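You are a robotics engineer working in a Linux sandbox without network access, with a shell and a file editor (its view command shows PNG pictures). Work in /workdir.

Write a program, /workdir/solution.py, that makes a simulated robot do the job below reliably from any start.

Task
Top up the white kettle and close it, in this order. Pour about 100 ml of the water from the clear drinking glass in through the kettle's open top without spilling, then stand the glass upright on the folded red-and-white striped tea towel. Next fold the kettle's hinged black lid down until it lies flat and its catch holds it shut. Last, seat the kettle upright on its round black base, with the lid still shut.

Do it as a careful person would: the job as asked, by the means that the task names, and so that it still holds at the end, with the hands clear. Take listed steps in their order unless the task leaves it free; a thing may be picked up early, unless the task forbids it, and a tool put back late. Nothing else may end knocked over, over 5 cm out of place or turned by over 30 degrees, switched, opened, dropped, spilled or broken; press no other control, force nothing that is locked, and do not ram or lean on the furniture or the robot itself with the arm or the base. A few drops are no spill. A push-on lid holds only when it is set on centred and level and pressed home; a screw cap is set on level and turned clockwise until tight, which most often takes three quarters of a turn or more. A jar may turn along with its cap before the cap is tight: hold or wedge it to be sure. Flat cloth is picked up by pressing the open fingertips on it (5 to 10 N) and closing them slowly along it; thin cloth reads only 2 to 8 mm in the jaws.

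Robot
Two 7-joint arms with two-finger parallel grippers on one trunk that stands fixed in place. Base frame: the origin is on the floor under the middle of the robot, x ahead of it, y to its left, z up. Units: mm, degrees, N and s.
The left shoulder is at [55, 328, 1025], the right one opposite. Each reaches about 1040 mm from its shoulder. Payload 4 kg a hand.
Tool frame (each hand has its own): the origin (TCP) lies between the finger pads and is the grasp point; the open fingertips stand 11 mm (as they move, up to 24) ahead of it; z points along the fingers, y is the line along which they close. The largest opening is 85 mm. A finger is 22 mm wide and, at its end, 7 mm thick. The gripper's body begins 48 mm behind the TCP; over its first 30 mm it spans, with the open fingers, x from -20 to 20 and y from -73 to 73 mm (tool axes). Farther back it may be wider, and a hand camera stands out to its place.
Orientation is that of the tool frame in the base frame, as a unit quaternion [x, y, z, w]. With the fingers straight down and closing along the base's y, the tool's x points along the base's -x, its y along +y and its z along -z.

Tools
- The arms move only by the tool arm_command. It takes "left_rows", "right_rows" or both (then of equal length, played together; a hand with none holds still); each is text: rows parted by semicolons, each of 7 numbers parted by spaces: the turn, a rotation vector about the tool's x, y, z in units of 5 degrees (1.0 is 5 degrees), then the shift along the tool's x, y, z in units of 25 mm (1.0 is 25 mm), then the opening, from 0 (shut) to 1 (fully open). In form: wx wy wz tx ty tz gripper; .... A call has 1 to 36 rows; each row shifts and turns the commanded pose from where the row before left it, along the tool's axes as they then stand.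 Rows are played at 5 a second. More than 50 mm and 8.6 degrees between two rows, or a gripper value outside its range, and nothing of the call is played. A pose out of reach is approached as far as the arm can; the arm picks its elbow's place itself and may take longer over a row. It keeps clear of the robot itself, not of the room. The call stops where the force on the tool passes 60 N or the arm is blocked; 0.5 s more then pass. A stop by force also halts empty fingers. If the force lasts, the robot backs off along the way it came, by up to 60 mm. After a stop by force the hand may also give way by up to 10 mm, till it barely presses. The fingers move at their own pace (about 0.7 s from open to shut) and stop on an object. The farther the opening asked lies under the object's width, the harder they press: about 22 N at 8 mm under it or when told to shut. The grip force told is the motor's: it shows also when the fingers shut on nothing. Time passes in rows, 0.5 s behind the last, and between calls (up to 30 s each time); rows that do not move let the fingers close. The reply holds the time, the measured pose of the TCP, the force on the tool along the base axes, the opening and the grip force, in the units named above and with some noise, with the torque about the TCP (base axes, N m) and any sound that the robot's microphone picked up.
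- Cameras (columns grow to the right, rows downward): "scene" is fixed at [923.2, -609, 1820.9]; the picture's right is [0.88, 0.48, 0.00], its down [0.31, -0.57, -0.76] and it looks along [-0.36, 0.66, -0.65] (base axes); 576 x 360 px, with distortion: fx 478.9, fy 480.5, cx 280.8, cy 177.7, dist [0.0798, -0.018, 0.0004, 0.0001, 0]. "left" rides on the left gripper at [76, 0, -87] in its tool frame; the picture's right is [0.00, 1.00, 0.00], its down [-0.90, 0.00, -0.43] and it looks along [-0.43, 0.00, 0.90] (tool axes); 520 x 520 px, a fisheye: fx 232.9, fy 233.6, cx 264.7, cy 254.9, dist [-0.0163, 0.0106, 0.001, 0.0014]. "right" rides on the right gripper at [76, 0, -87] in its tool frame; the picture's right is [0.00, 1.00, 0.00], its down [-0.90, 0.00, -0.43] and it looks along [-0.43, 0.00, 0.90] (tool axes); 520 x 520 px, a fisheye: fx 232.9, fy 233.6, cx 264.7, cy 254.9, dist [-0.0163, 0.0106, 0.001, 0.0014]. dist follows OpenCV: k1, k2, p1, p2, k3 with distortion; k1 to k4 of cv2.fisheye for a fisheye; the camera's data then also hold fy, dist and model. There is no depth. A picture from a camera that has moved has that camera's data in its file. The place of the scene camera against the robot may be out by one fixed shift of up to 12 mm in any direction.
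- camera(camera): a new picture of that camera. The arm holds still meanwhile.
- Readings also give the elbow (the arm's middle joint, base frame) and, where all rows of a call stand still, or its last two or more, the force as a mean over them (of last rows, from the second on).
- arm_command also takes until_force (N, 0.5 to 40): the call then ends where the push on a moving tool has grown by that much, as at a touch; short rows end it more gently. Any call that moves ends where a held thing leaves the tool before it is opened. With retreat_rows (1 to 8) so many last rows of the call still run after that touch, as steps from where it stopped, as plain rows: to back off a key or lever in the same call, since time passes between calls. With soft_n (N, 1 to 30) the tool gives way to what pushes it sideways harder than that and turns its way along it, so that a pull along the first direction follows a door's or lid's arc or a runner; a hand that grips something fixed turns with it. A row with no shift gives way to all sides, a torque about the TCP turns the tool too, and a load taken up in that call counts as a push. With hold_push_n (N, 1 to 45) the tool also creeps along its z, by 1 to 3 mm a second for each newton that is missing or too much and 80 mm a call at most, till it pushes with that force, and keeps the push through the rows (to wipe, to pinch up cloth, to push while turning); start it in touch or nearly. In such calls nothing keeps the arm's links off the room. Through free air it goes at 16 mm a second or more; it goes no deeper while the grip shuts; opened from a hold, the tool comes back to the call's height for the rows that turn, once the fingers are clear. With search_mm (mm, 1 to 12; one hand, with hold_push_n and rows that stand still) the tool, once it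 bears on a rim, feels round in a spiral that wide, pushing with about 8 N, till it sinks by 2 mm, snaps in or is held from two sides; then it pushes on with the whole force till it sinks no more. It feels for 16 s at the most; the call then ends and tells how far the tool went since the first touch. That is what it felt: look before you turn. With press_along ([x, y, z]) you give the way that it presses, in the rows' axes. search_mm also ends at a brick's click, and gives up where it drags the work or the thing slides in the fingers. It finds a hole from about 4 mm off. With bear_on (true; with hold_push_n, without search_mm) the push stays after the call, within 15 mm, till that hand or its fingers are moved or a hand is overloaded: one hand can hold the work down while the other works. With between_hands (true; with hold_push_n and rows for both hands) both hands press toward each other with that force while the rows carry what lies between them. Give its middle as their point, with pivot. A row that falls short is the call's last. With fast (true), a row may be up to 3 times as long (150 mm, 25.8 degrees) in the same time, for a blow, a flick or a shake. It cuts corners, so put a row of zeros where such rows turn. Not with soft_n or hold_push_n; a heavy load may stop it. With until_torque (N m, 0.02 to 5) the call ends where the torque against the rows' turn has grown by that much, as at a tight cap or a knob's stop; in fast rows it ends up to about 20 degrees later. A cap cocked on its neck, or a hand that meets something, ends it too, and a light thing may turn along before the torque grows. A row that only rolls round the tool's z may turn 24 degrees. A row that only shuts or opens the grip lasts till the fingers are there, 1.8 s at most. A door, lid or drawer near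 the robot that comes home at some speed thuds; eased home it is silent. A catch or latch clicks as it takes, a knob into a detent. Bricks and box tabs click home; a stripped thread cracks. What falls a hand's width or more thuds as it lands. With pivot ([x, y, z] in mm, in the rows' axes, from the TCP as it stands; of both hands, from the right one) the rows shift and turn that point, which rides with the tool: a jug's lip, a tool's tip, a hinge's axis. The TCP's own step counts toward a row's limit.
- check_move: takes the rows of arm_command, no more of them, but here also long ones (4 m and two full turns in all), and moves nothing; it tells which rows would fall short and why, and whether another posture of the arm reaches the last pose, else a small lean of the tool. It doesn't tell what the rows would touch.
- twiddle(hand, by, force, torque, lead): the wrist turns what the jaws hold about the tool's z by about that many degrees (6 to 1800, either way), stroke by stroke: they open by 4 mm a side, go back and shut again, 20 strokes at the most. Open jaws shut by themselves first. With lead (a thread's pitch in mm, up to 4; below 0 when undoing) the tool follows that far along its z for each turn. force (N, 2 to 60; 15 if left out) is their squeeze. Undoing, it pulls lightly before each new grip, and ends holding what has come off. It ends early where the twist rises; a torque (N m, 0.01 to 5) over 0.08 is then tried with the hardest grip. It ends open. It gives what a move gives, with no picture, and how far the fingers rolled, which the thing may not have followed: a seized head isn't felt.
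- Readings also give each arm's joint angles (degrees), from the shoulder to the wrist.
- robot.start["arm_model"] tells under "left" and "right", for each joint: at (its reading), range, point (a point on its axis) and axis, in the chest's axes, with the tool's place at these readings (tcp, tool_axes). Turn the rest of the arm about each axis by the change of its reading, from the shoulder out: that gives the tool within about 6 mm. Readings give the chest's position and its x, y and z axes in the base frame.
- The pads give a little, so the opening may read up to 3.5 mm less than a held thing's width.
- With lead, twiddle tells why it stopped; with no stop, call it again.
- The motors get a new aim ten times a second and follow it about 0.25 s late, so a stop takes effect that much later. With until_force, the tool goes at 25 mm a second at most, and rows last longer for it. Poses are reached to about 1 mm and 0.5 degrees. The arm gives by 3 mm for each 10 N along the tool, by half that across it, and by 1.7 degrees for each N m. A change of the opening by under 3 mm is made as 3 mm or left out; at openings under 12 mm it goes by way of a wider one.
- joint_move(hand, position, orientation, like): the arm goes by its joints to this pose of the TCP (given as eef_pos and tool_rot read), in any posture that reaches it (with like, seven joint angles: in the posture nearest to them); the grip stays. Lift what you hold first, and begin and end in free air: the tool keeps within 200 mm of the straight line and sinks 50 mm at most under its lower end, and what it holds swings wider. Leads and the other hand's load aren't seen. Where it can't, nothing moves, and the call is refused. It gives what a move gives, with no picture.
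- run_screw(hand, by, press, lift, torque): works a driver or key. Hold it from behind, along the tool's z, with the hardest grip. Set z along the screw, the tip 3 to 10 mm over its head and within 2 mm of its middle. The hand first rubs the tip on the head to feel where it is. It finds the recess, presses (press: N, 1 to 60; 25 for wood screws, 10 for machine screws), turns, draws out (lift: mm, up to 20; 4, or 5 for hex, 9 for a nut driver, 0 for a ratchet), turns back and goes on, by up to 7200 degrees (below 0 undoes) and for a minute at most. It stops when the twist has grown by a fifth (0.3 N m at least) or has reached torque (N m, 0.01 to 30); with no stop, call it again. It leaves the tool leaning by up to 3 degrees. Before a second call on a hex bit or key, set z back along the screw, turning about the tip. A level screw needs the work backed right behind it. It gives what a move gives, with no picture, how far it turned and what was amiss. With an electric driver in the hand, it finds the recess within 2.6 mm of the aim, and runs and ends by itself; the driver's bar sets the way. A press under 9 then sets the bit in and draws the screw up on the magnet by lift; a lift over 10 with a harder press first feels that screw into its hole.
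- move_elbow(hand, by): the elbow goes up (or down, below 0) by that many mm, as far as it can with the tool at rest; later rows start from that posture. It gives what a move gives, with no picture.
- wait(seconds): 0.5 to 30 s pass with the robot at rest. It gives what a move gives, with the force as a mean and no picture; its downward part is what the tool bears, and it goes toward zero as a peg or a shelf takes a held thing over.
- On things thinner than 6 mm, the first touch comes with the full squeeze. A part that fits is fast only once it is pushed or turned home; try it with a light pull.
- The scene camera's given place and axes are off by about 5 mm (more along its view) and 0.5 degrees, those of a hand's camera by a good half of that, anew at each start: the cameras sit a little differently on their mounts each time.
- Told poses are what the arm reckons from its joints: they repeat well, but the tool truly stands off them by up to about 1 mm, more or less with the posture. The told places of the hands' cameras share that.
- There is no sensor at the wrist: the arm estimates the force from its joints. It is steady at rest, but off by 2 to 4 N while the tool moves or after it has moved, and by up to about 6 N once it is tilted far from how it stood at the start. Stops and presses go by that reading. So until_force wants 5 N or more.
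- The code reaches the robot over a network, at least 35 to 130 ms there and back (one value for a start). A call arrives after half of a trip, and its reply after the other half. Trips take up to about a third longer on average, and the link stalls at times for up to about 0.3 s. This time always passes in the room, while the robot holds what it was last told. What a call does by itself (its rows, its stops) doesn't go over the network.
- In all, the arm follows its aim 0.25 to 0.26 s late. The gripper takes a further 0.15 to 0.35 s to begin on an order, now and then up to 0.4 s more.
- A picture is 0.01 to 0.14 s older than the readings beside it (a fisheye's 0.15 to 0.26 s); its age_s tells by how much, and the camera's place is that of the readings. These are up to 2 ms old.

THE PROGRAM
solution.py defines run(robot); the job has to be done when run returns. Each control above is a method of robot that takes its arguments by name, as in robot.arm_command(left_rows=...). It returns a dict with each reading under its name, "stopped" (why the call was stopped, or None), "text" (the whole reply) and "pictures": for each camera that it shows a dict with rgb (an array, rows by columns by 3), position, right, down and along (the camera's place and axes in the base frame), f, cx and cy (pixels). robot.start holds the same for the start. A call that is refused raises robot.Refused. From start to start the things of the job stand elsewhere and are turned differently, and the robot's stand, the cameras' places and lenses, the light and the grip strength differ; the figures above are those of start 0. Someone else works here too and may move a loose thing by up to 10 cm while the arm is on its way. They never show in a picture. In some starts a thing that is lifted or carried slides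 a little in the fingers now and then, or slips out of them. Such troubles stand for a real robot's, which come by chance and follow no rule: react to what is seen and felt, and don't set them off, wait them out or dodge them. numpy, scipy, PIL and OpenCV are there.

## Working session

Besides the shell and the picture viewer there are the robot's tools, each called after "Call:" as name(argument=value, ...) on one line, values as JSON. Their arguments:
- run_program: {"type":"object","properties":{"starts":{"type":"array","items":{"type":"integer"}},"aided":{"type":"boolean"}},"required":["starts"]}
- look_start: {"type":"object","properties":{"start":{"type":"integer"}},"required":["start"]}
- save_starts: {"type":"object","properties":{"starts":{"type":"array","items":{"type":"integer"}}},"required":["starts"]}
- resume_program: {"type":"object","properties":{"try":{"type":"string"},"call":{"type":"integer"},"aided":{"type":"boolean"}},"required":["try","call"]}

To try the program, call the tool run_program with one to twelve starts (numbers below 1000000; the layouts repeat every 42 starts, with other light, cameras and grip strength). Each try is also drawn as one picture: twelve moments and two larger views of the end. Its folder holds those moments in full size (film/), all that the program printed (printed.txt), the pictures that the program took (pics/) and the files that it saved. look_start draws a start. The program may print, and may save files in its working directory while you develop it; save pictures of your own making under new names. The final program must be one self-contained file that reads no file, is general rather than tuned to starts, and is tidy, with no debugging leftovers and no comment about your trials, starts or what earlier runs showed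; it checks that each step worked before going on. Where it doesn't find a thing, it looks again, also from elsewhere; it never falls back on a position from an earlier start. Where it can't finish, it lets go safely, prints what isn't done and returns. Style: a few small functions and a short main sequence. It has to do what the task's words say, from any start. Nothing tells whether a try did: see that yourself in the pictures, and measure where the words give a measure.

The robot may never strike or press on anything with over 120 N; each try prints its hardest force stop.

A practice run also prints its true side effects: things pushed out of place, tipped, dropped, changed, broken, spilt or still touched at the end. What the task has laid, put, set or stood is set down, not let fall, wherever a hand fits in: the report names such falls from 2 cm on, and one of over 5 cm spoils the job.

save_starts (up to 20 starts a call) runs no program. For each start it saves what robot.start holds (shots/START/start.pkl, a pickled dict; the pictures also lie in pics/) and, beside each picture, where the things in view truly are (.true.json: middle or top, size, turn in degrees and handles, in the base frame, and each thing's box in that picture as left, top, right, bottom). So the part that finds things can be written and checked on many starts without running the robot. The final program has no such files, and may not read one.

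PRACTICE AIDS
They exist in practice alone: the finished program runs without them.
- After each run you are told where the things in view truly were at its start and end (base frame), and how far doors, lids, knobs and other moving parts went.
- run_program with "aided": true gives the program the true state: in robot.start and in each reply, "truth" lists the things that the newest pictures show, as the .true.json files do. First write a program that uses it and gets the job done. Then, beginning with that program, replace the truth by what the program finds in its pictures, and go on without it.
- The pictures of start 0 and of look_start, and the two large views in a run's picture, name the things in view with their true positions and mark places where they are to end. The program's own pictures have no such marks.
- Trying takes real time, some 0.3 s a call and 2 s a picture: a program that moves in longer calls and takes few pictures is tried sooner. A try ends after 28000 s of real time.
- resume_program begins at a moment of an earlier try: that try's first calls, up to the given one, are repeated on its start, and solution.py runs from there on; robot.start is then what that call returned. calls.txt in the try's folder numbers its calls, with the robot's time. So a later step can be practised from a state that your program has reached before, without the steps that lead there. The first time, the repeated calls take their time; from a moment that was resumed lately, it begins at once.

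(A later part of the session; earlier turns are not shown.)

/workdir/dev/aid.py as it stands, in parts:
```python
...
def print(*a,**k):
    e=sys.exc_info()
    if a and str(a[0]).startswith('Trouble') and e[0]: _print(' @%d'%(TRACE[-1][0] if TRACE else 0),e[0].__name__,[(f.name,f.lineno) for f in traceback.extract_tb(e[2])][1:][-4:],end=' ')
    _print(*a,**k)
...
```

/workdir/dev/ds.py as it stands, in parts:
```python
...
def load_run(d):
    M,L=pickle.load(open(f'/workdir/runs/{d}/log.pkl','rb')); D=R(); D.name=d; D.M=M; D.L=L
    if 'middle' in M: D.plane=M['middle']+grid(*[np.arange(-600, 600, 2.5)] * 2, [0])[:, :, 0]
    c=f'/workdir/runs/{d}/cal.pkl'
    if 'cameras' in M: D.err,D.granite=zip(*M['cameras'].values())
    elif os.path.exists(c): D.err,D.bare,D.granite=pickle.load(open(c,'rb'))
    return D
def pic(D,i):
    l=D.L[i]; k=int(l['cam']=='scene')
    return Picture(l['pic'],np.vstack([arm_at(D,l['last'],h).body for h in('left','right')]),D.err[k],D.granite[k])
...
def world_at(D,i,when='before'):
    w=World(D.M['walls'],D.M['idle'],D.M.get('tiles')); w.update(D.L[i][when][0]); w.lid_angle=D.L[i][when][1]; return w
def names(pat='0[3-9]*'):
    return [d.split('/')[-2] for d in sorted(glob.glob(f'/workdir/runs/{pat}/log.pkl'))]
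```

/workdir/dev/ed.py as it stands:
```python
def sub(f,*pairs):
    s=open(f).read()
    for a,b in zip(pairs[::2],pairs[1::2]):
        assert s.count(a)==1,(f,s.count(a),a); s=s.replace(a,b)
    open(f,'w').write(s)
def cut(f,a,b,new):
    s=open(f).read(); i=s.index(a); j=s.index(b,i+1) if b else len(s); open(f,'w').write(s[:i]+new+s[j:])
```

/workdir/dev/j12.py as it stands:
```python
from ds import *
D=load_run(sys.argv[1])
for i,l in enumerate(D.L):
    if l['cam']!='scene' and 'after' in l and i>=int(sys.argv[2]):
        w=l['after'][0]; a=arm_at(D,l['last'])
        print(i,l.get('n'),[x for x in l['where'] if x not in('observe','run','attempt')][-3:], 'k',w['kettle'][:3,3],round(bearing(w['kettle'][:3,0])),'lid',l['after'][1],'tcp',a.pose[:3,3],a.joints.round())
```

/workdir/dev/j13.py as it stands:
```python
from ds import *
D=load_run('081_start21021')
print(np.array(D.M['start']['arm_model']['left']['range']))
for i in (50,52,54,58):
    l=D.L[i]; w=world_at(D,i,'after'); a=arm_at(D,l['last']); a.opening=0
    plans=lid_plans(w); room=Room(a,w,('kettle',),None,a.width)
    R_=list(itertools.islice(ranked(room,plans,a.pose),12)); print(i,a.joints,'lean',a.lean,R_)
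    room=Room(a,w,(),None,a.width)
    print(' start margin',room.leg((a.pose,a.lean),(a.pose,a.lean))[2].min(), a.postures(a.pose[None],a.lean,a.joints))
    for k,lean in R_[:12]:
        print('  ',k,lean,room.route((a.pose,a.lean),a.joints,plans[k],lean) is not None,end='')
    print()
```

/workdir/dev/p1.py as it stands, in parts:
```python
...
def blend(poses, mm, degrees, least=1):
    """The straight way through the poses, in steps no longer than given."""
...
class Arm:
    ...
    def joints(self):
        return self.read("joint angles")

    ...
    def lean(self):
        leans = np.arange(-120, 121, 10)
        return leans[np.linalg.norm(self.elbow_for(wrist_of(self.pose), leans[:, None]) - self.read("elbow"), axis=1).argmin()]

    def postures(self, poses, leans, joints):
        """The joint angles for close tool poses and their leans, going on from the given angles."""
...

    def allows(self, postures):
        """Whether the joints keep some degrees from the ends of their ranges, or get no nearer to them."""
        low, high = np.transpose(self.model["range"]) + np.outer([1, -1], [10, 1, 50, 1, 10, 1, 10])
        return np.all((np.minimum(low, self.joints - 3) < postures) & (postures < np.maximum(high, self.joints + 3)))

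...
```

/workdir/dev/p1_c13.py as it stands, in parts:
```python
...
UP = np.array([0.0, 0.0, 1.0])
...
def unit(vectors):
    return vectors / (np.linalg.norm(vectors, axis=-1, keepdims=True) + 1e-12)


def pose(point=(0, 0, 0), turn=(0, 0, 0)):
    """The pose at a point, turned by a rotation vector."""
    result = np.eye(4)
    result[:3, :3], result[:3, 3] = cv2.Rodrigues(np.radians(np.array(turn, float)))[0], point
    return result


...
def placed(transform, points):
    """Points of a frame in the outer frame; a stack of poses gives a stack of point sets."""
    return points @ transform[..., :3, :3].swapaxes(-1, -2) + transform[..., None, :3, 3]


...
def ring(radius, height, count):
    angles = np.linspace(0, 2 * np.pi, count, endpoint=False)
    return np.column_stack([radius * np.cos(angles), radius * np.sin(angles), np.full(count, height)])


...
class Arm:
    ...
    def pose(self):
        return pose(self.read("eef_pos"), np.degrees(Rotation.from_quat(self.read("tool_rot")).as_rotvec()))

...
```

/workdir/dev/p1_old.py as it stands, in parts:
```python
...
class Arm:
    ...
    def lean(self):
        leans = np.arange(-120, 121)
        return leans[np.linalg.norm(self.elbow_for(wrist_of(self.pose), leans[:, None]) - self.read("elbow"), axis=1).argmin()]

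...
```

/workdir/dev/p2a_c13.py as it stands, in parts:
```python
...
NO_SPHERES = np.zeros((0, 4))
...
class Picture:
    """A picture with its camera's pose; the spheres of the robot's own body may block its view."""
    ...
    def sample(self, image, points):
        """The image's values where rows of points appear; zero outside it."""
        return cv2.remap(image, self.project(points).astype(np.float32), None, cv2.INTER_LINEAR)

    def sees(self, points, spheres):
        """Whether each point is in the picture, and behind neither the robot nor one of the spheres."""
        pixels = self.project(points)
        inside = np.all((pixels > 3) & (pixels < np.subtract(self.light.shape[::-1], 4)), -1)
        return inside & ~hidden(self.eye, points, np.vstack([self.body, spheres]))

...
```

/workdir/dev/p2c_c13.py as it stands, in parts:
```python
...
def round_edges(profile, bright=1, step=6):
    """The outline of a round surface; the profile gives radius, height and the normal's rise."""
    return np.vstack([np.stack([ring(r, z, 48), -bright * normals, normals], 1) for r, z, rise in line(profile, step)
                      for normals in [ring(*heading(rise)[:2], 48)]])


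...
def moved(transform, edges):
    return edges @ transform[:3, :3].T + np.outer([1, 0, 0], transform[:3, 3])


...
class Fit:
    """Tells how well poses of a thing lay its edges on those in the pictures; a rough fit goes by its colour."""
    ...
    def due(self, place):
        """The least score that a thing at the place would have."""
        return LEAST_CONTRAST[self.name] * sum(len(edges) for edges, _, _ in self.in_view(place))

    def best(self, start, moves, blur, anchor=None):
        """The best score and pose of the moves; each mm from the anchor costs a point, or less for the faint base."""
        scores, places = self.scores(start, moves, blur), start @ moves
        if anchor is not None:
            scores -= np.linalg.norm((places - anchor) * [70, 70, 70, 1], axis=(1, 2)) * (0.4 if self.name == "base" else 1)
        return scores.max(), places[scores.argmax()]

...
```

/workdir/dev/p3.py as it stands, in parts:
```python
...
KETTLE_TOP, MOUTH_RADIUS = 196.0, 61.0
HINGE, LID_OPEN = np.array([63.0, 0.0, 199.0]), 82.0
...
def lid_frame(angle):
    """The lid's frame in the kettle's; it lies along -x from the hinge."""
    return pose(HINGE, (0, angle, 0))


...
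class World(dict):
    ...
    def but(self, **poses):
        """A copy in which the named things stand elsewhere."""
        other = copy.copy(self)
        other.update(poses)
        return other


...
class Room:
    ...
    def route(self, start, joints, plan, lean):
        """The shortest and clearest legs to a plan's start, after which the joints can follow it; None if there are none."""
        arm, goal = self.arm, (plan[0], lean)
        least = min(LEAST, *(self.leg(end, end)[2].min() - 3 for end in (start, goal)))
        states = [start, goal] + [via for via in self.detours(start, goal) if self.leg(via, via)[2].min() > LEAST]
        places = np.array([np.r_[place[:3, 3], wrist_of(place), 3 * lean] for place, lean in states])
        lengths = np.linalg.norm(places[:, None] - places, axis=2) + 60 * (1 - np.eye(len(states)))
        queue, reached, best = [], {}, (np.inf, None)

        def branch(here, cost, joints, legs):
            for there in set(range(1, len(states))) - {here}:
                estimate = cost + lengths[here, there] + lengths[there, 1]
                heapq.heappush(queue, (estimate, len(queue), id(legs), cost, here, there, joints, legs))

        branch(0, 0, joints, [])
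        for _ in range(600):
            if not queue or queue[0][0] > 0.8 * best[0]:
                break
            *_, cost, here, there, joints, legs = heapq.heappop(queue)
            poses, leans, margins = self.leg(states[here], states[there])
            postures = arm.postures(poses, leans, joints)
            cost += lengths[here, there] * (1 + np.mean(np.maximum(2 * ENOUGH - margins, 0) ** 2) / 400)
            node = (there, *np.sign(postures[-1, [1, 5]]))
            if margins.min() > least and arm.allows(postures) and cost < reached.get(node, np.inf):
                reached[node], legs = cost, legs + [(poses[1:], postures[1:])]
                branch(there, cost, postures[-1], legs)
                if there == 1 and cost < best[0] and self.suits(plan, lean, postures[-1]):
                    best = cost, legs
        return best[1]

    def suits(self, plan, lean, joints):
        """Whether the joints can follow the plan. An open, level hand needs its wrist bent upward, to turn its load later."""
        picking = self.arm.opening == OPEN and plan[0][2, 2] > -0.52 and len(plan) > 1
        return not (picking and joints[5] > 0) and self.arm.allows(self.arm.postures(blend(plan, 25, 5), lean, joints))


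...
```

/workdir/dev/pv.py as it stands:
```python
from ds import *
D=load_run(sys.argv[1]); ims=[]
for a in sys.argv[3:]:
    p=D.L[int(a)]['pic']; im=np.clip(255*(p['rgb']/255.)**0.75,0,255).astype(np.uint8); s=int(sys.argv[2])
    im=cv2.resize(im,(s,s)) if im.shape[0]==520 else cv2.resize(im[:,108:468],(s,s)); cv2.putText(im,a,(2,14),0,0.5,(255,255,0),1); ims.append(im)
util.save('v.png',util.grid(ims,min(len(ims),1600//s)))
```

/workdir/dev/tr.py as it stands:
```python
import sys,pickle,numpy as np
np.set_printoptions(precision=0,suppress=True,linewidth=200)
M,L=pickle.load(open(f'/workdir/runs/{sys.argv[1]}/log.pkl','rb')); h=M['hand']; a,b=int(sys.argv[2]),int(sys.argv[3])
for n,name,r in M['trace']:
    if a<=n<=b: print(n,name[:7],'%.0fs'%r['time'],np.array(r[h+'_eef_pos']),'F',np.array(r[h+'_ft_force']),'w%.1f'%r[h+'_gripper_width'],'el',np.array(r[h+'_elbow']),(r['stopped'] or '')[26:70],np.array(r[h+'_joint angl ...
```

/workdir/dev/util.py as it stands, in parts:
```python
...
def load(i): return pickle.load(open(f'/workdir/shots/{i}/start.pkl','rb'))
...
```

```bash
cd /workdir/dev; cp p1.py p1_c14a.py; python - <<'E'
from ed import sub
sub('p1.py','leans = np.arange(-120, 121, 10)','leans = np.arange(-120, 121)',
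'''    def allows(self, postures):
        """Whether the joints keep some degrees from the ends of their ranges, or get no nearer to them."""''',
'''    def allows(self, postures, first):
        """Whether the joints keep some degrees from the ends of their ranges, or get no nearer to them than at first."""''',
'np.minimum(low, self.joints - 3) < postures) & (postures < np.maximum(high, self.joints + 3))','np.minimum(low, first - 3) < postures) & (postures < np.maximum(high, first + 3))')
sub('p3.py','''        arm, goal = self.arm, (plan[0], lean)
''','''        arm, goal, first = self.arm, (plan[0], lean), self.arm.postures(start[0][None], start[1], joints)[0]
''','arm.allows(postures) and','arm.allows(postures, first) and',
'''        return not (picking and joints[5] > 0) and self.arm.allows(self.arm.postures(blend(plan, 25, 5), lean, joints))''',
'''        postures = self.arm.postures(blend(plan, 25, 5), lean, joints)
        return not (picking and joints[5] > 0) and self.arm.allows(postures, self.arm.joints)''')
E
python j13.py | cut -c1-330; python j12.py 081_start21001 0
```

```text
[[-175.  175.]
 [-126.  126.]
 [-175.  175.]
 [   2.  145.]
 [-175.  175.]
 [-117.  117.]
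 [-175.  175.]]
50 [ 43.4  37.3  74.6  82.6 -84.1  69.6  76.7] lean 45 [((-1, 160, 35), np.int64(-20)), ((-1, 160, 35), np.int64(0)), ((-1, 135, 35), np.int64(0)), ((-1, 135, 25), np.int64(0)), ((-1, 135, 35), np.int64(20)), ((-1, 135, 25), np.int64(20)), ((-1, 160, 25), np.int64(60)), ((-1, 160, 25), np.int64(-20)), ((-1, 160, 50), np.int64(0)
 start margin 28.04623063274665 [[ 42.2  38.2  72.5  81.3 -84.2  68.5  76.2]]
   (-1, 160, 35) -20 True   (-1, 160, 35) 0 True   (-1, 135, 35) 0 True   (-1, 135, 25) 0 True   (-1, 135, 35) 20 True   (-1, 135, 25) 20 True   (-1, 160, 25) 60 True   (-1, 160, 25) -20 True   (-1, 160, 50) 0 True   (-1, 160, 50) 20 True   (1, 160, 35) 0 True   (1, 160, 35) 20 True
52 [ -84.5    9.2 -114.4   83.6   23.4   47.   -18.2] lean -12 [((-1, 160, 35), np.int64(-20)), ((-1, 160, 35), np.int64(0)), ((-1, 135, 35), np.int64(0)), ((-1, 135, 25), np.int64(0)), ((-1, 135, 35), np.int64(20)), ((-1, 135, 25), np.int64(20)), ((-1, 160, 25), np.int64(60)), ((-1, 160, 25), np.int64(-20)), ((1, 160, 35), np.i
 start margin 75.74832690395556 [[-101.4    8.1 -132.2   85.    22.3   47.5  -19.8]]
   (-1, 160, 35) -20 True   (-1, 160, 35) 0 True   (-1, 135, 35) 0 True   (-1, 135, 25) 0 True   (-1, 135, 35) 20 True   (-1, 135, 25) 20 True   (-1, 160, 25) 60 True   (-1, 160, 25) -20 True   (1, 160, 35) 0 True   (1, 160, 35) 20 True   (-1, 160, 50) 0 True   (-1, 160, 50) 20 True
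54 [ -89.8   14.8 -132.    74.3   32.5   64.   -22.9] lean -23 [((-1, 160, 35), np.int64(-20)), ((-1, 160, 35), np.int64(0)), ((-1, 135, 35), np.int64(0)), ((-1, 135, 25), np.int64(0)), ((-1, 135, 35), np.int64(20)), ((-1, 135, 25), np.int64(20)), ((-1, 160, 25), np.int64(60)), ((-1, 160, 25), np.int64(-20)), ((1, 160, 35), np.i
 start margin 34.30698895497926 [[-100.3   13.9 -143.    75.4   31.    64.8  -24.3]]
   (-1, 160, 35) -20 True   (-1, 160, 35) 0 True   (-1, 135, 35) 0 True   (-1, 135, 25) 0 True   (-1, 135, 35) 20 True   (-1, 135, 25) 20 True   (-1, 160, 25) 60 True   (-1, 160, 25) -20 True   (1, 160, 35) 0 True   (1, 160, 35) 20 True   (-1, 160, 50) 0 True   (-1, 160, 50) 20 True
58 [ -90.9   10.6 -145.    39.6   35.4   96.9  -14.9] lean -24 [((-1, 160, 35), np.int64(-20)), ((-1, 160, 35), np.int64(0)), ((-1, 135, 35), np.int64(0)), ((-1, 135, 25), np.int64(0)), ((-1, 135, 35), np.int64(20)), ((-1, 135, 25), np.int64(20)), ((-1, 160, 25), np.int64(60)), ((-1, 160, 25), np.int64(-20)), ((1, 160, 35), np.i
 start margin 34.47897402731323 [[-107.1    9.8 -159.3   39.9   32.2   97.8  -15.8]]
   (-1, 160, 35) -20 True   (-1, 160, 35) 0 True   (-1, 135, 35) 0 True   (-1, 135, 25) 0 True   (-1, 135, 35) 20 True   (-1, 135, 25) 20 True   (-1, 160, 25) 60 True   (-1, 160, 25) -20 True   (1, 160, 35) 0 True   (1, 160, 35) 20 True   (-1, 160, 50) 0 True   (-1, 160, 50) 20 True
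8 38 ['take_glass', 'arrange_kettle', 'approach'] k [881.8 -55.  910. ] 89 lid 82.0 tcp [ 777.2  162.1 1090.3] [-20.  37. -34.  82. -44.  23.  76.]
10 46 ['take_glass', 'arrange_kettle', 'approach'] k [879.8 -55.  910. ] 89 lid 82.0 tcp [ 832.2   84.6 1040. ] [ -7.  50. -51.  78. 104.  30. -78.]
12 65 ['pour', 'take_glass', 'arrange_kettle'] k [880.3 -52.8 910. ] 139 lid 82.0 tcp [ 742.2   -0.1 1040.8] [ 34.  62. -42.  42.  96.  91. -97.]
14 81 ['take_glass', 'arrange_kettle', 'approach'] k [881.7 -52.  910. ] 140 lid 82.0 tcp [ 790.    27.  1235.3] [  13.   30.    2.   68.  114.  -31. -107.]
16 86 ['take_glass', 'arrange_kettle', 'approach'] k [880.9 -50.7 910. ] 139 lid 82.0 tcp [ 790.2   25.2 1134.9] [ 12.  34.  -1.  81.  85. -25. -74.]
18 111 ['pour', 'take_glass', 'arrange_kettle'] k [882.7 -51.9 910. ] -168 lid 82.0 tcp [ 763.2  -75.4 1134.8] [  46.   50.   -4.   51. -104.  -60.   89.]
20 129 ['take_glass', 'arrange_kettle', 'approach'] k [884.7 -51.9 910. ] -170 lid 82.0 tcp [ 755.    60.2 1090.5] [  0.  62.   2.  23. 118. -91. -95.]
22 150 ['take_glass', 'arrange_kettle', 'approach'] k [883.9 -50.  910. ] -168 lid 82.0 tcp [ 738.5  -26.5 1040.3] [  35.   51.   50.   72. -101.   73.   99.]
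24 169 ['pour', 'take_glass', 'arrange_kettle'] k [881.3 -46.5 910. ] -121 lid 82.0 tcp [ 765.2 -138.3 1039.2] [ 61.  51.  45.  68. -36.  14.   1.]
26 183 ['take_glass', 'inspect', 'approach'] k [881.3 -46.5 910. ] -121 lid 82.0 tcp [ 460.8   91.6 1059.9] [  55.    1.    3.  130.   87.   33. -114.]
28 196 ['pour', 'take_glass', 'approach'] k [881.3 -46.5 910. ] -121 lid 82.0 tcp [523.7  66.4 957.3] [ 58.  40.   1. 133. -60. -70.   6.]
30 203 ['pour', 'take_glass'] k [881.3 -46.5 910. ] -121 lid 82.0 tcp [601.7  62.5 996.2] [ 52.  35.   5. 123. -55. -58.  17.]
32 216 ['pour', 'approach'] k [882.  -49.3 910. ] -122 lid 82.0 tcp [ 765.1  135.2 1192.5] [ -3.  31.   1.  78.  95. -51. -77.]
34 220 ['pour', 'approach'] k [881.7 -49.7 910. ] -122 lid 82.0 tcp [ 831.6   55.4 1183.5] [  5.  41.   1.  63.  97. -45. -86.]
50 267 ['stand_glass', 'approach'] k [881.7 -49.7 910. ] -122 lid 82.0 tcp [ 531.3  300.3 1051.7] [ 41.  20.   1. 135. -78. -67.  25.]
52 277 ['stand_glass'] k [881.7 -49.7 910. ] -122 lid 82.0 tcp [533.3 302.6 971.1] [ 40.  37.   1. 139. -71. -74.   4.]
54 287 ['best_side', 'arrange_kettle', 'approach'] k [883.7 -47.4 910. ] -123 lid 82.0 tcp [ 697.4  -51.5 1038.6] [ 22.  39.  -2. 105.  25. -46. -13.]
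56 292 ['best_side', 'arrange_kettle', 'approach'] k [882.2 -47.  910. ] -122 lid 82.0 tcp [ 771.2 -112.8 1020.7] [ 38.  51.  22.  86.  31. -45. -38.]
58 306 ['shut_lid', 'best_side', 'arrange_kettle'] k [884.5 -50.3 910. ] -153 lid 82.0 tcp [ 752.6  -50.1 1020. ] [ 18.  57.  20.  70.  70. -73. -58.]
60 315 ['best_side', 'arrange_kettle', 'approach'] k [885.7 -51.4 910. ] -153 lid 82.0 tcp [ 644.1  -53.3 1090. ] [  86.   46.   82.  100.   82.  -32. -118.]
62 325 ['best_side', 'arrange_kettle', 'approach'] k [884.3 -51.  910. ] -153 lid 82.0 tcp [ 721.5 -110.1 1040.2] [ 79.  69.  87.  67. -50.  38. -22.]
64 346 ['shut_lid', 'best_side', 'arrange_kettle'] k [884.9 -50.7 910. ] 162 lid 82.0 tcp [ 726.4   22.7 1039.6] [  57.   64.   91.   94. -123.   80.   86.]
66 362 ['best_side', 'arrange_kettle', 'approach'] k [885.4 -50.8 910. ] 162 lid 82.0 tcp [ 770.6  -13.2 1235.6] [ 20.  38. -24.  40.  32.  56. -21.]
68 366 ['best_side', 'arrange_kettle', 'approach'] k [884.9 -50.7 910. ] 162 lid 82.0 tcp [ 770.9  -13.5 1135.5] [ 16.  38. -28.  60.  43.  40. -35.]
70 376 ['shut_lid', 'best_side', 'arrange_kettle'] k [829.7 -24.6 910. ] 162 lid 82.0 tcp [ 715.7   11.6 1135.4] [  6.  32. -41.  74.  55.  40. -46.]
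72 390 ['best_side', 'arrange_kettle', 'approach'] k [830.2 -24.8 910. ] 161 lid 82.0 tcp [ 592.1  -59.4 1090.1] [ 85.  58.  69.  58.   4.  69. -75.]
74 395 ['best_side', 'arrange_kettle', 'approach'] k [830.3 -25.9 910. ] 161 lid 0 tcp [ 666.2  -11.2 1040.5] [ 80.  70.  87.  63. -22.  58. -60.]
76 417 ['shut_lid', 'best_side', 'arrange_kettle'] k [827.1 -24.7 910. ] 115 lid 0 tcp [ 726.1  101.2 1040.5] [  68.   63.   95.  104. -117.   56.   70.]
78 431 ['shut_lid', 'approach'] k [828.1 -23.2 910. ] 116 lid 0 tcp [ 679.9   78.5 1261.4] [23. 14.  0. 75.  3. 36. -4.]
80 437 ['shut_lid'] k [828.1 -23.2 910. ] 116 lid 0 tcp [ 800.2  -51.7 1189. ] [ 33.  40.   6.  46.   8.  40. -14.]
82 446 ['seat_kettle', 'inspect', 'approach'] k [828.1 -23.2 910. ] 116 lid 0 tcp [ 738.9  249.5 1089.1] [  23.   26.    2.   94.   78.   35. -100.]
84 453 ['hook_kettle', 'inspect', 'approach'] k [828.6 -21.9 910. ] 116 lid 0 tcp [ 687.4  -73.5 1060.3] [ 52.  49.   0.  53.  57.  68. -89.]
86 472 ['carry_kettle', 'hook_kettle', 'approach'] k [828.3 -23.7 910. ] 116 lid 0 tcp [ 723.8   67.3 1029.3] [  70.   58.   47.   83. -114.  -41.    4.]
88 482 ['seat_kettle', 'carry_kettle', 'hook_kettle'] k [ 800.8  -69.7 1013. ] 107 lid 0 tcp [ 758.4   53.6 1126.4] [  66.   53.   45.   71. -116.  -47.   17.]
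90 495 ['carry_kettle', 'lower_kettle', 'approach'] k [ 946.4  325.2 1011.2] 119 lid 0 tcp [ 879.9  426.8 1133.6] [ 41.  71.  88.  70. -29.  15. -89.]
92 499 ['seat_kettle', 'carry_kettle', 'lower_kettle'] k [950.9 329.2 944.4] 122 lid 0 tcp [ 881.8  430.5 1066.8] [ 40.  74.  84.  72. -32.  14. -88.]
94 504 ['seat_kettle', 'carry_kettle', 'unhook'] k [956.3 327.1 932.7] 121 lid 0 tcp [ 889.2  435.8 1049.2] [ 38.  74.  82.  70. -34.  14. -89.]
96 510 ['seat_kettle', 'carry_kettle', 'unhook'] k [956.5 327.1 930.3] 120 lid 0 tcp [ 842.3  408.8 1044.3] [ 43.  63.  68.  90. -31. -11. -81.]
98 524 ['seat_kettle', 'inspect', 'approach'] k [952.2 327.1 928. ] 120 lid 0 tcp [ 826.5  252.1 1079.8] [  19.   42.   -2.   63. -122.  -50.  100.]
100 527 ['seat_kettle'] k [952.2 327.1 928. ] 120 lid 0 tcp [ 826.5  252.1 1079.7] [  19.   42.   -2.   63. -122.  -50.  100.]
```

```bash
cd /workdir/dev; python pv.py 081_start21001 400 70 72 74 75 76 77 78 80; python tr.py 081_start21001 386 397 j | cut -c1-170
```

```text
386 joint_m 599s [ 616.  -45. 1130.] F [-1.  4.  0.] w38.0 el [ 147.   67. 1342.]  [ 73.  41.  35.  64.  36.  64. -83.]
387 joint_m 600s [ 606.  -51. 1113.] F [-1.  3.  0.] w38.0 el [ 122.   22. 1304.]  [ 80.  48.  51.  61.  22.  65. -80.]
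388 joint_m 602s [ 592.  -59. 1090.] F [-2.  3. -1.] w38.0 el [ 102.  -29. 1241.]  [ 85.  58.  69.  58.   4.  69. -75.]
389 wait 604s [ 592.  -59. 1090.] F [-2.  3. -1.] w38.0 el [ 102.  -29. 1241.]  [ 85.  58.  69.  58.   4.  69. -75.]
392 joint_m 606s [ 637.  -30. 1060.] F [0. 3. 0.] w38.0 el [ 119.  -49. 1198.]  [ 83.  65.  80.  62. -11.  62. -66.]
393 joint_m 607s [ 666.  -11. 1040.] F [-1.  3. -0.] w38.0 el [ 138.  -59. 1166.]  [ 80.  70.  87.  63. -22.  58. -60.]
394 wait 608s [ 666.  -11. 1040.] F [-1.  3. -0.] w38.0 el [ 137.  -59. 1166.]  [ 80.  70.  87.  63. -22.  58. -60.]
397 arm_com 615s [ 716.   18. 1007.] F [-1.  3.  0.] w38.0 el [ 178.  -53. 1153.]  [ 74.  71.  84.  64. -23.  52. -58.]
```

View /workdir/dev/v.png

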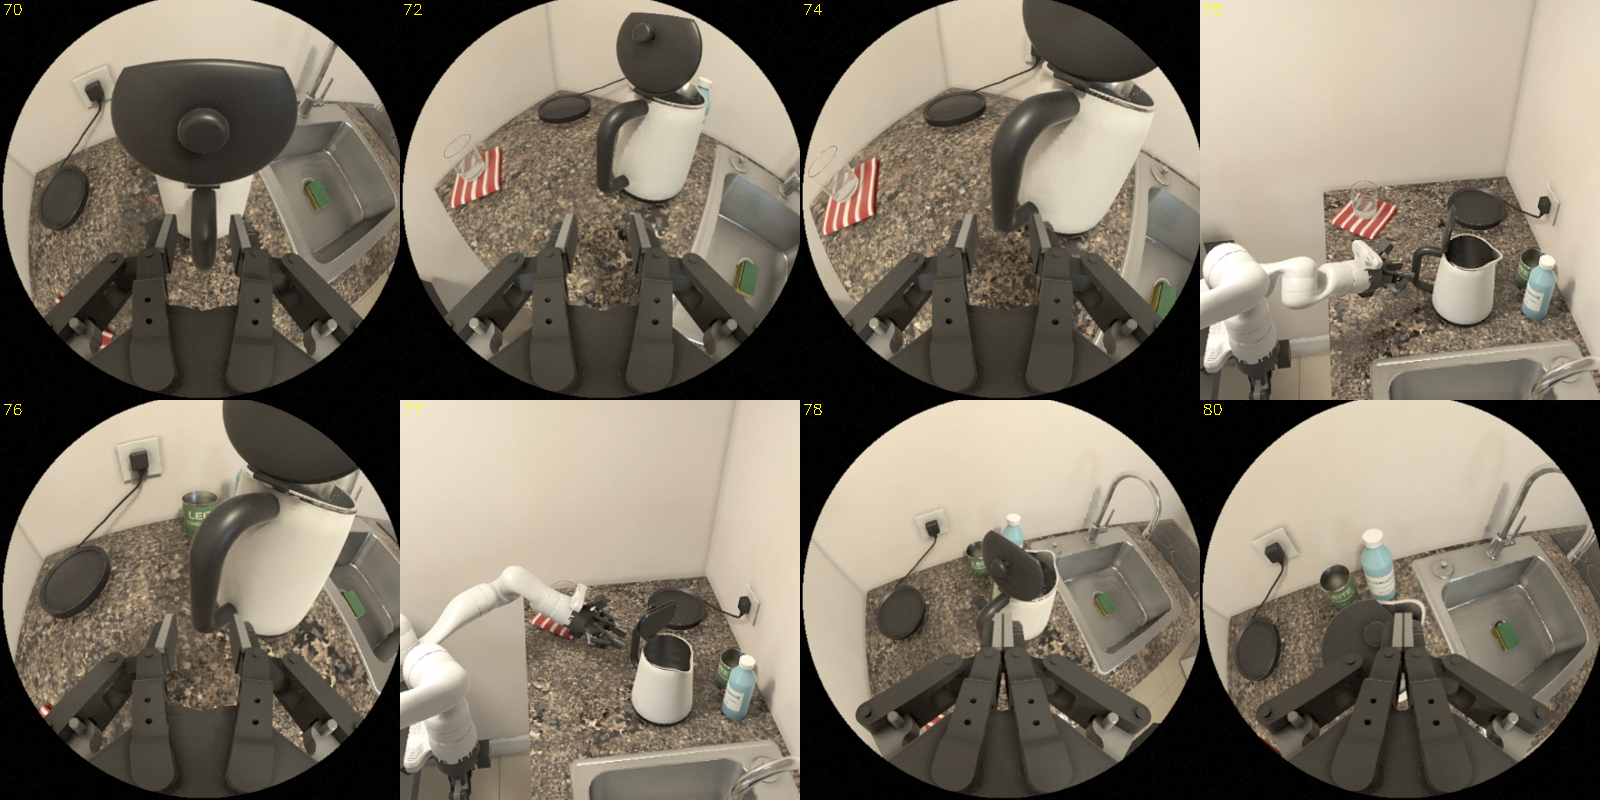

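```bash
cd /workdir/dev; cat > j14.py <<'E'
from ds import *
import gc
rows=[]
for n in names('0[6-9]*'):
    try: D=load_run(n)
    except Exception: continue
    if 'cameras' not in D.M: continue
    click=next((k for k,_,r in D.M['trace'] if 'click' in r['text']),1e9)
    for i,l in enumerate(D.L):
        if l['cam']!='scene' and l.get('name')=='kettle' and 'after' in l:
            w=world_at(D,i,'after')
            P=[pic(D,i),pic(D,i+1)]
            rows.append(dict(n=n,i=i,shut=l['n']>click,where=l['where'],w=w,P=[(p.data,p.body,D.err[k],D.granite[k]) for k,p in enumerate(P)]))
    del D; gc.collect()
print(len(rows),sum(r['shut'] for r in rows))
pickle.dump(rows,open('/tmp/lid.pkl','wb'))
E
python j14.py; ls -la /tmp/lid.pkl; free -g; nproc
cat > j15.py <<'E'
from ds import *
rows=pickle.load(open('/tmp/lid.pkl','rb')); out=[]
for r in rows:
    P=[Picture(*p) for p in r['P']]; s=[]
    for a in (0,LID_OPEN):
        t=r['w'].but(); t.lid_angle=a
        s+= [Fit([p],t,'kettle').best(t['kettle'],np.eye(4)[None],2)[0] for p in P]
    out.append((r['shut'],s[2]+s[3]-s[0]-s[1],s[2]-s[0],s[3]-s[1]))
A=np.array(out,float)
for sh in (0,1):
    print(sh,np.percentile(A[A[:,0]==sh,1],[0,1,2,5,10,50,90,95,98,99,100]))
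for r,o in zip(rows,out):
    if (o[1]<5 and not o[0]) or (o[1]>0 and o[0]): print(r['n'],r['i'],r['where'][-4:-2],np.array(o,float))
E
python j15.py
```

```text
977 391
-rw-r--r-- 1 agent agent 1407726795 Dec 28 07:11 /tmp/lid.pkl
               total        used        free      shared  buff/cache   available
Mem:               3           0           2           0           0           3
Swap:              0           0           0
2
0 [-49.3 -26.3 -11.4  -3.4   3.5  29.7  59.1  65.1  73.2  75.6  83.6]
1 [-99.6 -86.1 -80.3 -71.6 -63.7 -47.4 -27.3 -21.  -15.8 -12.6  -1.4]
060_start4236 14 ['attempt', 'unhook'] [  0.  -49.3 -27.2 -22.1]
060_start4236 16 ['inspect', 'approach'] [  0.  -43.6 -17.3 -26.3]
061_start6336 8 ['attempt', 'unhook'] [  0.  -31.8  -9.6 -22.2]
061_start6336 10 ['inspect', 'approach'] [  0.  -46.6 -22.7 -24. ]
062_start8413 34 ['arrange_kettle', 'approach'] [ 0.   0.4  1.2 -0.8]
062_start8419 8 ['arrange_kettle', 'approach'] [  0.    1.4  12.4 -11. ]
062_start8419 10 ['arrange_kettle', 'approach'] [  0.   -1.4   9.  -10.4]
062_start8419 12 ['take_glass', 'arrange_kettle'] [  0.   -6.7  10.8 -17.5]
062_start8419 16 ['arrange_kettle', 'approach'] [ 0.   3.4 13.1 -9.6]
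062_start8419 50 ['shut_lid', 'approach'] [ 0.   2.5  4.8 -2.2]
063_start8411 16 ['unhook'] [  0.  -14.4  -6.   -8.4]
063_start8411 28 ['unhook'] [  0.  -18.4  -5.7 -12.7]
063_start8411 46 ['unhook'] [  0.  -15.4  -6.9  -8.5]
064_start8427 8 ['arrange_kettle', 'approach'] [ 0.   5.  12.6 -7.6]
064_start8427 12 ['arrange_kettle', 'approach'] [0.  4.1 0.8 3.3]
064_start8427 14 ['arrange_kettle', 'approach'] [ 0.   0.5 -4.4  4.8]
064_start8429 36 ['arrange_kettle', 'approach'] [  0.  -10.4  -1.9  -8.5]
064_start8429 38 ['arrange_kettle', 'approach'] [ 0.  -8.6 -3.8 -4.8]
064_start8429 40 ['best_side', 'arrange_kettle'] [  0.   -6.6   3.6 -10.3]
064_start8429 44 ['arrange_kettle', 'approach'] [  0.    2.8  16.3 -13.4]
064_start8432 38 ['shut_lid', 'approach'] [ 0.  -0.1  2.1 -2.1]
064_start8441 54 ['shut_lid', 'approach'] [ 0.  -2.3 -0.7 -1.6]
064_start8441 56 ['shut_lid', 'approach'] [ 0.  -2.5  0.2 -2.7]
066_start8411 18 ['unhook'] [  0.  -26.2  -9.6 -16.5]
066_start8411 38 ['unhook'] [  0.  -27.1  -9.2 -17.9]
067_start8402 16 ['take_glass', 'arrange_kettle'] [ 0.  -8.7 -3.7 -5. ]
067_start8430 8 ['arrange_kettle', 'approach'] [ 0.  -7.  -4.3 -2.7]
067_start8430 10 ['take_glass', 'arrange_kettle'] [ 0.  -2.3 -1.7 -0.6]
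067_start8430 24 ['pour', 'approach'] [ 0.  -1.4  3.6 -5. ]
067_start8433 36 ['arrange_kettle', 'approach'] [ 0.   1.  -0.8  1.8]
067_start8440 34 ['arrange_kettle', 'approach'] [ 0.  -1.6  1.4 -3. ]
073_start12629 36 ['arrange_kettle', 'approach'] [ 0.   3.1 -5.6  8.8]
073_start12629 40 ['best_side', 'arrange_kettle'] [ 0.   3.1 -5.1  8.2]
073_start12629 46 ['best_side', 'arrange_kettle'] [0.  4.4 2.3 2. ]
073_start16805 34 ['arrange_kettle', 'approach'] [ 0.  -0.  -3.9  3.8]
073_start16805 36 ['arrange_kettle', 'approach'] [ 0.   3.7 -1.7  5.4]
073_start16805 38 ['best_side', 'arrange_kettle'] [ 0.  -6.8  0.8 -7.6]
073_start16829 40 ['best_side', 'arrange_kettle'] [ 0.  -0.7 -2.2  1.5]
073_start16836 36 ['arrange_kettle', 'approach'] [  0.   -4.6 -17.4  12.8]
080_start20025 36 ['arrange_kettle', 'approach'] [ 0.  -2.1 -0.2 -1.9]
080_start20025 38 ['arrange_kettle', 'approach'] [ 0.  -3.7 -4.3  0.7]
080_start20028 36 ['shut_lid', 'approach'] [ 0.  -0.6 -2.9  2.3]
080_start20028 38 ['shut_lid', 'approach'] [ 0.  -0.8 -4.5  3.8]
081_start16827 6 ['arrange_kettle', 'approach'] [ 0.   0.4  2.1 -1.7]
081_start16827 8 ['arrange_kettle', 'approach'] [ 0.   1.5  2.  -0.5]
081_start16827 12 ['arrange_kettle', 'approach'] [ 0.   4.7 -3.8  8.6]
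081_start21001 12 ['take_glass', 'arrange_kettle'] [  0.  -10.3  -6.8  -3.6]
081_start21001 18 ['take_glass', 'arrange_kettle'] [ 0.   5.  12.6 -7.6]
081_start21001 22 ['arrange_kettle', 'approach'] [ 0.  -3.7  1.9 -5.6]
081_start21001 24 ['take_glass', 'arrange_kettle'] [ 0.  -2.3 -2.4  0.2]
081_start21001 56 ['arrange_kettle', 'approach'] [ 0.  -3.8 -2.  -1.8]
081_start21001 58 ['best_side', 'arrange_kettle'] [ 0.  -8.7 -2.4 -6.2]
081_start21001 60 ['arrange_kettle', 'approach'] [ 0.   2.5  7.9 -5.4]
081_start21001 62 ['arrange_kettle', 'approach'] [  0.  -12.4  -6.7  -5.7]
081_start21001 64 ['best_side', 'arrange_kettle'] [  0.  -11.3  -0.3 -11. ]
081_start21001 68 ['arrange_kettle', 'approach'] [ 0.   3.9 13.5 -9.6]
081_start21001 70 ['best_side', 'arrange_kettle'] [  0.    1.4  15.  -13.6]
081_start21001 72 ['arrange_kettle', 'approach'] [  0.  -11.7   2.4 -14.1]
081_start21001 74 ['arrange_kettle', 'approach'] [  0.  -30.6 -10.8 -19.8]
081_start21001 76 ['best_side', 'arrange_kettle'] [ 0.  -8.8 -4.5 -4.3]
081_start21021 10 ['take_glass', 'arrange_kettle'] [ 0.  -4.7 -7.2  2.5]
081_start21021 40 ['arrange_kettle', 'approach'] [ 0.   3.5 -3.9  7.3]
081_start21023 8 ['arrange_kettle', 'approach'] [ 0.   2.1 -6.8  8.9]
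081_start21037 8 ['arrange_kettle', 'approach'] [ 0.  -5.5  3.2 -8.7]
081_start21038 56 ['arrange_kettle', 'approach'] [ 0.  -0.8  5.2 -6. ]
081_start21038 58 ['arrange_kettle', 'approach'] [  0.   -1.9  14.4 -16.2]
081_start21039 40 ['arrange_kettle', 'approach'] [ 0.  -4.4  4.5 -9. ]
```

```bash
cd /workdir/dev; cat > j16.py <<'E'
from ds import *
rows=[r for r in pickle.load(open('/tmp/lid.pkl','rb')) if r['n'][:3] not in('060','061','063','065','066')]; out=[]
disc=np.vstack([ring(42,4,16),ring(25,8,8)])-[60,0,0]; disc=disc[(disc[:,0]<-30)&(disc[:,0]>-98)]
for r in rows:
    P=[Picture(*p) for p in r['P']]; K=r['w']['kettle']; F=K@lid_frame(LID_OPEN); pts=placed(F,disc); o=[]
    for p in P:
        rays=unit(pts-p.eye); top=placed(K,KETTLE_TOP*UP[None])[0]
        hit=pts+rays*(top[2]-pts[:,2:])/rays[:,2:]
        o.append(np.c_[p.sample(p.traits,pts[None])[0],p.sees(pts,NO_SPHERES),np.abs(rays@F[:3,2]),np.linalg.norm(hit-top,axis=1)])
    out.append((r['n'],r['i'],r['shut'],r['where'][-4:-2],np.array(o)))
pickle.dump(out,open('j16.pkl','wb'))
E
python j16.py; python - <<'E'
import pickle,numpy as np
np.set_printoptions(precision=2,suppress=True,linewidth=200)
O=pickle.load(open('/workdir/dev/j16.pkl','rb')); A=np.array([o[4] for o in O]); sh=np.array([o[2] for o in O])
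ok=(A[...,4]>0)&(A[...,5]>0.25)&(A[...,6]>70)
for s in (0,1):
  for c in (0,1):
    X=A[sh==s][:,c][ok[sh==s][:,c]]
    print(s,c,len(X)); print(np.percentile(X[:,:4],[1,5,25,50,75,95,99],axis=0).T)
E
```

```text
0 0 5351
[[-0.84 -0.72 -0.55 -0.41 -0.23  0.07  0.33]
 [-0.13 -0.11 -0.09 -0.08 -0.07 -0.05 -0.05]
 [ 0.03  0.04  0.05  0.07  0.08  0.11  0.15]
 [ 0.07  0.09  0.14  0.23  0.38  0.96  1.44]]
0 1 4482
[[-0.9  -0.84 -0.74 -0.62 -0.48 -0.25  0.03]
 [-0.11 -0.1  -0.09 -0.08 -0.06 -0.04 -0.  ]
 [ 0.04  0.05  0.06  0.07  0.09  0.1   0.12]
 [ 0.07  0.1   0.18  0.29  0.46  0.77  0.98]]
1 0 4335
[[-0.57 -0.24  0.62  0.71  0.78  0.86  0.9 ]
 [-0.15 -0.08 -0.07 -0.06 -0.06 -0.03 -0.01]
 [-0.01  0.01  0.03  0.04  0.04  0.06  0.08]
 [ 0.01  0.02  0.03  0.05  0.08  0.82  1.19]]
1 1 2990
[[-0.62 -0.52 -0.14  0.36  0.54  0.6   0.63]
 [-0.09 -0.08 -0.06 -0.05 -0.03  0.02  0.4 ]
 [-0.03 -0.02  0.02  0.03  0.04  0.07  0.08]
 [ 0.01  0.02  0.03  0.11  0.65  1.04  1.24]]
```

```bash
cd /workdir/dev; python - <<'E'
import pickle,numpy as np
np.set_printoptions(precision=2,suppress=True,linewidth=200)
O=pickle.load(open('/workdir/dev/j16.pkl','rb')); A=np.array([o[4] for o in O]); sh=np.array([o[2] for o in O])
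print(A.shape)
for edge,mouth,b,cool in ((.25,70,.15,.085),(.15,70,.15,.085),(.15,0,.15,.085),(.1,70,.2,.09),(0,70,.2,.09),(0,0,.2,.09),(.15,70,.3,.1)):
    ok=(A[...,4]>0)&(A[...,5]>edge)&(A[...,6]>mouth)
    like=(A[...,0]<b)&(A[...,2]-A[...,1]>cool)
    s=(ok*(2*like-1)).sum((1,2))
    print(edge,mouth,b,cool,np.percentile(s[sh==0],[0,.5,1,2,5,10,50]),np.percentile(s[sh==1],[50,90,95,98,99,99.5,100]))
ok=(A[...,4]>0)&(A[...,5]>.15)&(A[...,6]>70); like=(A[...,0]<.15)&(A[...,2]-A[...,1]>.085)
s=(ok*(2*like-1)).sum((1,2))
for o,x,k,l in zip(O,s,ok,like):
    if (x<0 and not o[2]) or (x>-1 and o[2]): print(o[:4],x,k.sum(1),(k&l).sum(1))
E
```

```text
(968, 2, 18, 7)
0.25 70 0.15 0.085 [ 0.  0.  0.  0.  1.  3. 16.] [-16.    0.    0.    5.    7.2  10.1  18. ]
0.15 70 0.15 0.085 [-4. -3. -1.  0.  2.  5. 17.] [-16.     0.     1.5    5.     8.1   10.15  18.  ]
0.15 0 0.15 0.085 [-3.    0.    3.76  6.52 12.   16.   27.  ] [-10.    7.   10.   15.2  17.   18.   18. ]
0.1 70 0.2 0.09 [-3.   -2.   -1.   -0.48  3.    5.   16.  ] [-17.    -1.     1.5    5.     7.    10.15  18.  ]
0 70 0.2 0.09 [-6. -2. -2. -1.  3.  6. 17.] [-18.  -4.   2.   5.   7.  10.  13.]
0 0 0.2 0.09 [-7.    1.88  4.76 10.   14.   16.   28.  ] [-12.     5.     8.5   11.2   14.1   16.05  18.  ]
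0.15 70 0.3 0.1 [-6. -5. -3. -1.  1.  3. 16.] [-16.    -1.     1.     3.2    9.    10.15  18.  ]
('062_start8406', 50, True, ['attempt', 'shut_lid']) 1 [18 11] [6 9]
('062_start8406', 54, True, ['arrange_kettle', 'approach']) 6 [ 1 11] [0 9]
('062_start8406', 56, True, ['best_side', 'arrange_kettle']) 5 [2 9] [0 8]
('062_start8409', 12, False, ['arrange_kettle', 'approach']) -3 [ 0 11] [0 4]
('062_start8411', 44, True, ['attempt', 'shut_lid']) 5 [15 14] [ 5 12]
('062_start8413', 52, False, ['arrange_kettle', 'approach']) -1 [0 9] [0 4]
('062_start8413', 62, True, ['attempt', 'shut_lid']) 0 [0 0] [0 0]
('062_start8413', 66, True, ['inspect', 'approach']) 3 [17 18] [ 1 18]
('062_start8413', 68, True, ['hook_kettle', 'approach']) 2 [16 18] [ 0 18]
('062_start8420', 38, True, ['attempt', 'shut_lid']) 0 [4 0] [2 0]
('064_start8424', 72, True, ['inspect', 'approach']) 0 [0 0] [0 0]
('064_start8425', 104, True, ['inspect', 'approach']) 0 [0 0] [0 0]
('064_start8429', 58, True, ['attempt', 'shut_lid']) 0 [0 0] [0 0]
('064_start8435', 64, True, ['attempt', 'shut_lid']) 0 [0 0] [0 0]
('064_start8435', 68, True, ['inspect', 'approach']) 0 [0 0] [0 0]
('067_start8410', 44, True, ['inspect', 'approach']) 0 [0 0] [0 0]
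('067_start8437', 44, True, ['attempt', 'shut_lid']) 3 [14  3] [10  0]
('067_start8439', 54, True, ['inspect', 'approach']) 5 [2 9] [0 8]
('067_start8440', 38, False, ['best_side', 'arrange_kettle']) -3 [8 1] [2 1]
('067_start8440', 44, True, ['attempt', 'shut_lid']) 5 [18  1] [12  0]
('073_start12629', 58, True, ['attempt', 'shut_lid']) 10 [7 7] [5 7]
('073_start12629', 62, True, ['inspect', 'approach']) 3 [17 18] [ 1 18]
('073_start12629', 64, True, ['hook_kettle', 'approach']) 2 [16 18] [ 0 18]
('073_start16801', 52, True, ['attempt', 'shut_lid']) 9 [ 1 12] [ 0 11]
('073_start16801', 56, True, ['inspect', 'approach']) 1 [ 9 18] [ 1 13]
('073_start16805', 62, True, ['attempt', 'shut_lid']) 0 [0 0] [0 0]
('073_start16805', 68, True, ['best_side', 'arrange_kettle']) 13 [ 5 18] [ 0 18]
('073_start16805', 70, True, ['inspect', 'approach']) 18 [ 0 18] [ 0 18]
('073_start16805', 72, True, ['hook_kettle', 'approach']) 2 [16 18] [ 0 18]
('073_start16829', 52, True, ['attempt', 'shut_lid']) 0 [0 0] [0 0]
('073_start16836', 36, False, ['arrange_kettle', 'approach']) -3 [17  0] [7 0]
('073_start16836', 46, True, ['attempt', 'shut_lid']) 2 [18  0] [10  0]
('073_start16836', 50, True, ['inspect', 'approach']) 0 [0 0] [0 0]
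('073_start16836', 64, True, ['inspect', 'approach']) 0 [0 0] [0 0]
('073_start16836', 68, True, ['inspect', 'approach']) 0 [0 0] [0 0]
('073_start16836', 80, True, ['inspect', 'approach']) 0 [0 0] [0 0]
('080_start20003', 44, True, ['attempt', 'shut_lid']) 1 [13  8] [3 8]
('080_start20003', 48, True, ['inspect', 'approach']) 8 [10 18] [ 0 18]
('080_start20003', 50, True, ['hook_kettle', 'approach']) 2 [16 18] [ 0 18]
('080_start20060', 42, True, ['inspect', 'approach']) 0 [0 0] [0 0]
('081_start21001', 56, False, ['arrange_kettle', 'approach']) -4 [8 0] [2 0]
('081_start21001', 80, True, ['attempt', 'shut_lid']) 0 [9 7] [1 7]
('081_start21024', 76, True, ['inspect', 'approach']) 0 [0 0] [0 0]
('081_start21027', 52, True, ['attempt', 'shut_lid']) 2 [18 18] [10  9]
('081_start21038', 60, False, ['best_side', 'arrange_kettle']) -1 [7 2] [2 2]
('081_start21040', 38, False, ['best_side', 'arrange_kettle']) -3 [9 0] [3 0]
('081_start21040', 44, True, ['attempt', 'shut_lid']) 2 [18  0] [10  0]
('081_start21040', 62, True, ['inspect', 'approach']) 0 [0 0] [0 0]
```

```bash
cd /workdir/dev; cat > j17.py <<'E'
from ds import *
rows=[r for r in pickle.load(open('/tmp/lid.pkl','rb')) if r['n'][:3] not in('060','061','063','065','066')]; out=[]
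for r in rows:
    P=[Picture(*p) for p in r['P']]; s=[]
    for a in (0,LID_OPEN):
        t=r['w'].but(); t.lid_angle=a
        f=Fit(P,t,'kettle'); s+=[f.best(t['kettle'],np.eye(4)[None],2)[0]]
        lid=round_edges([(57.5, -3, -90), (58.5, -1, 0), (57.5, 1, 55), (35, 7, 75), (15, 10, 85)], -1)
        e=moved(lid_frame(a) @ pose((-61.5, 0, 0)), lid[lid[:, 0, 0] > -44])
        f.layers=[(e,p,p.light) for p in P]
        s+=[f.best(t['kettle'],np.eye(4)[None],2)[0],f.due(t['kettle'])/0.17]
    out.append([r['shut'],*s])
pickle.dump(np.array(out,float),open('j17.pkl','wb'))
E
python j17.py; python - <<'E'
import pickle,numpy as np
np.set_printoptions(precision=2,suppress=True,linewidth=200)
O=pickle.load(open('/workdir/dev/j16.pkl','rb')); A=np.array([o[4] for o in O]); sh=np.array([o[2] for o in O]); B=pickle.load(open('/workdir/dev/j17.pkl','rb'))
def rep(n,s): print(n,np.percentile(s[sh==0],[0,.5,1,2,5,10,50]),np.percentile(s[sh==1],[50,90,95,98,99,99.5,100]))
d=B[:,4]-B[:,1]; rep('d',d); rep('open only',B[:,5]); rep('open n',B[:,6]); rep('open ratio',B[:,5]/(B[:,6]+5)); rep('lid diff',B[:,5]-B[:,2]); rep('shut ratio',B[:,2]/(B[:,3]+5))
for k in (1,2,3): rep('d+%d open'%k,d+k*B[:,5]); rep('d+%d (open-.15n)'%k,d+k*(B[:,5]-.15*B[:,6]))
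for mouth in (0,70):
  ok=(A[...,4]>0)&(A[...,5]>.15)&(A[...,6]>mouth); like=(A[...,0]<.15)&(A[...,2]-A[...,1]>.085); s=(ok*(2*like-1)).sum((1,2))
  for k in (1,2): rep('d+%dc m%d'%(k,mouth),d+k*s)
E
```

```text
d [-30.64 -11.36  -9.18  -6.75  -1.42   5.06  30.12] [-47.42 -27.34 -20.97 -15.85 -12.59  -8.64  -1.37]
open only [-0.86  2.53  4.48  7.54 12.05 16.14 31.39] [-5.65  4.03  6.73  8.47  9.83 11.48 16.71]
open n [36.   42.88 44.76 46.52 49.   51.   70.  ] [ 66.    85.    91.    98.4  106.   108.15 120.  ]
open ratio [-0.01  0.04  0.07  0.11  0.17  0.23  0.41] [-0.08  0.06  0.1   0.13  0.15  0.17  0.23]
lid diff [-35.96 -20.29 -13.18  -9.21  -4.25   1.79  22.22] [-38.85 -20.81 -17.12 -13.15 -11.79  -9.81  -5.13]
shut ratio [-0.4  -0.3  -0.26 -0.22 -0.16 -0.1   0.13] [0.48 0.64 0.68 0.71 0.73 0.74 0.77]
d+1 open [-31.5   -2.67   3.79   8.25  17.14  25.66  60.25] [-51.93 -30.1  -21.29 -16.15 -14.75 -10.96  -3.7 ]
d+1 (open-.15n) [-40.35 -12.3   -4.38  -1.16   7.88  15.56  49.65] [-62.75 -39.24 -30.14 -23.36 -20.47 -18.88 -10.6 ]
d+2 open [-32.36   6.3   11.64  17.39  29.42  44.51  91.48] [-57.18 -27.95 -21.78 -14.41  -9.45  -5.85   0.26]
d+2 (open-.15n) [-50.06 -13.8   -9.08  -3.67  13.34  25.    70.2 ] [-78.06 -47.13 -38.5  -29.02 -22.76 -19.84 -17.59]
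d+3 open [-33.22   9.66  17.23  25.79  44.52  61.82 123.55] [-61.54 -27.43 -17.38 -10.64  -2.79   2.52  16.97]
d+3 (open-.15n) [-59.77 -22.77 -14.1   -4.69  17.47  32.98  92.16] [-92.35 -54.58 -45.33 -30.73 -26.1  -21.53 -13.18]
d+1c m0 [-23.64   5.11   9.02  11.8   16.32  25.32  55.14] [-57.75 -29.91 -21.16 -13.3   -7.37  -6.84  -0.39]
d+2c m0 [-16.64  10.51  15.14  19.6   34.25  41.99  82.96] [-69.91 -25.96 -19.35  -3.15   3.24   8.68  13.61]
d+1c m70 [-23.64  -7.61  -2.24   1.95   6.29  14.61  44.62] [-66.26 -36.22 -25.92 -17.35 -13.21  -9.29  -6.36]
d+2c m70 [-16.64  -8.67   3.07   6.87  13.35  20.81  60.31] [-82.34 -41.56 -26.53 -14.6   -7.08  -3.55   2.64]
```

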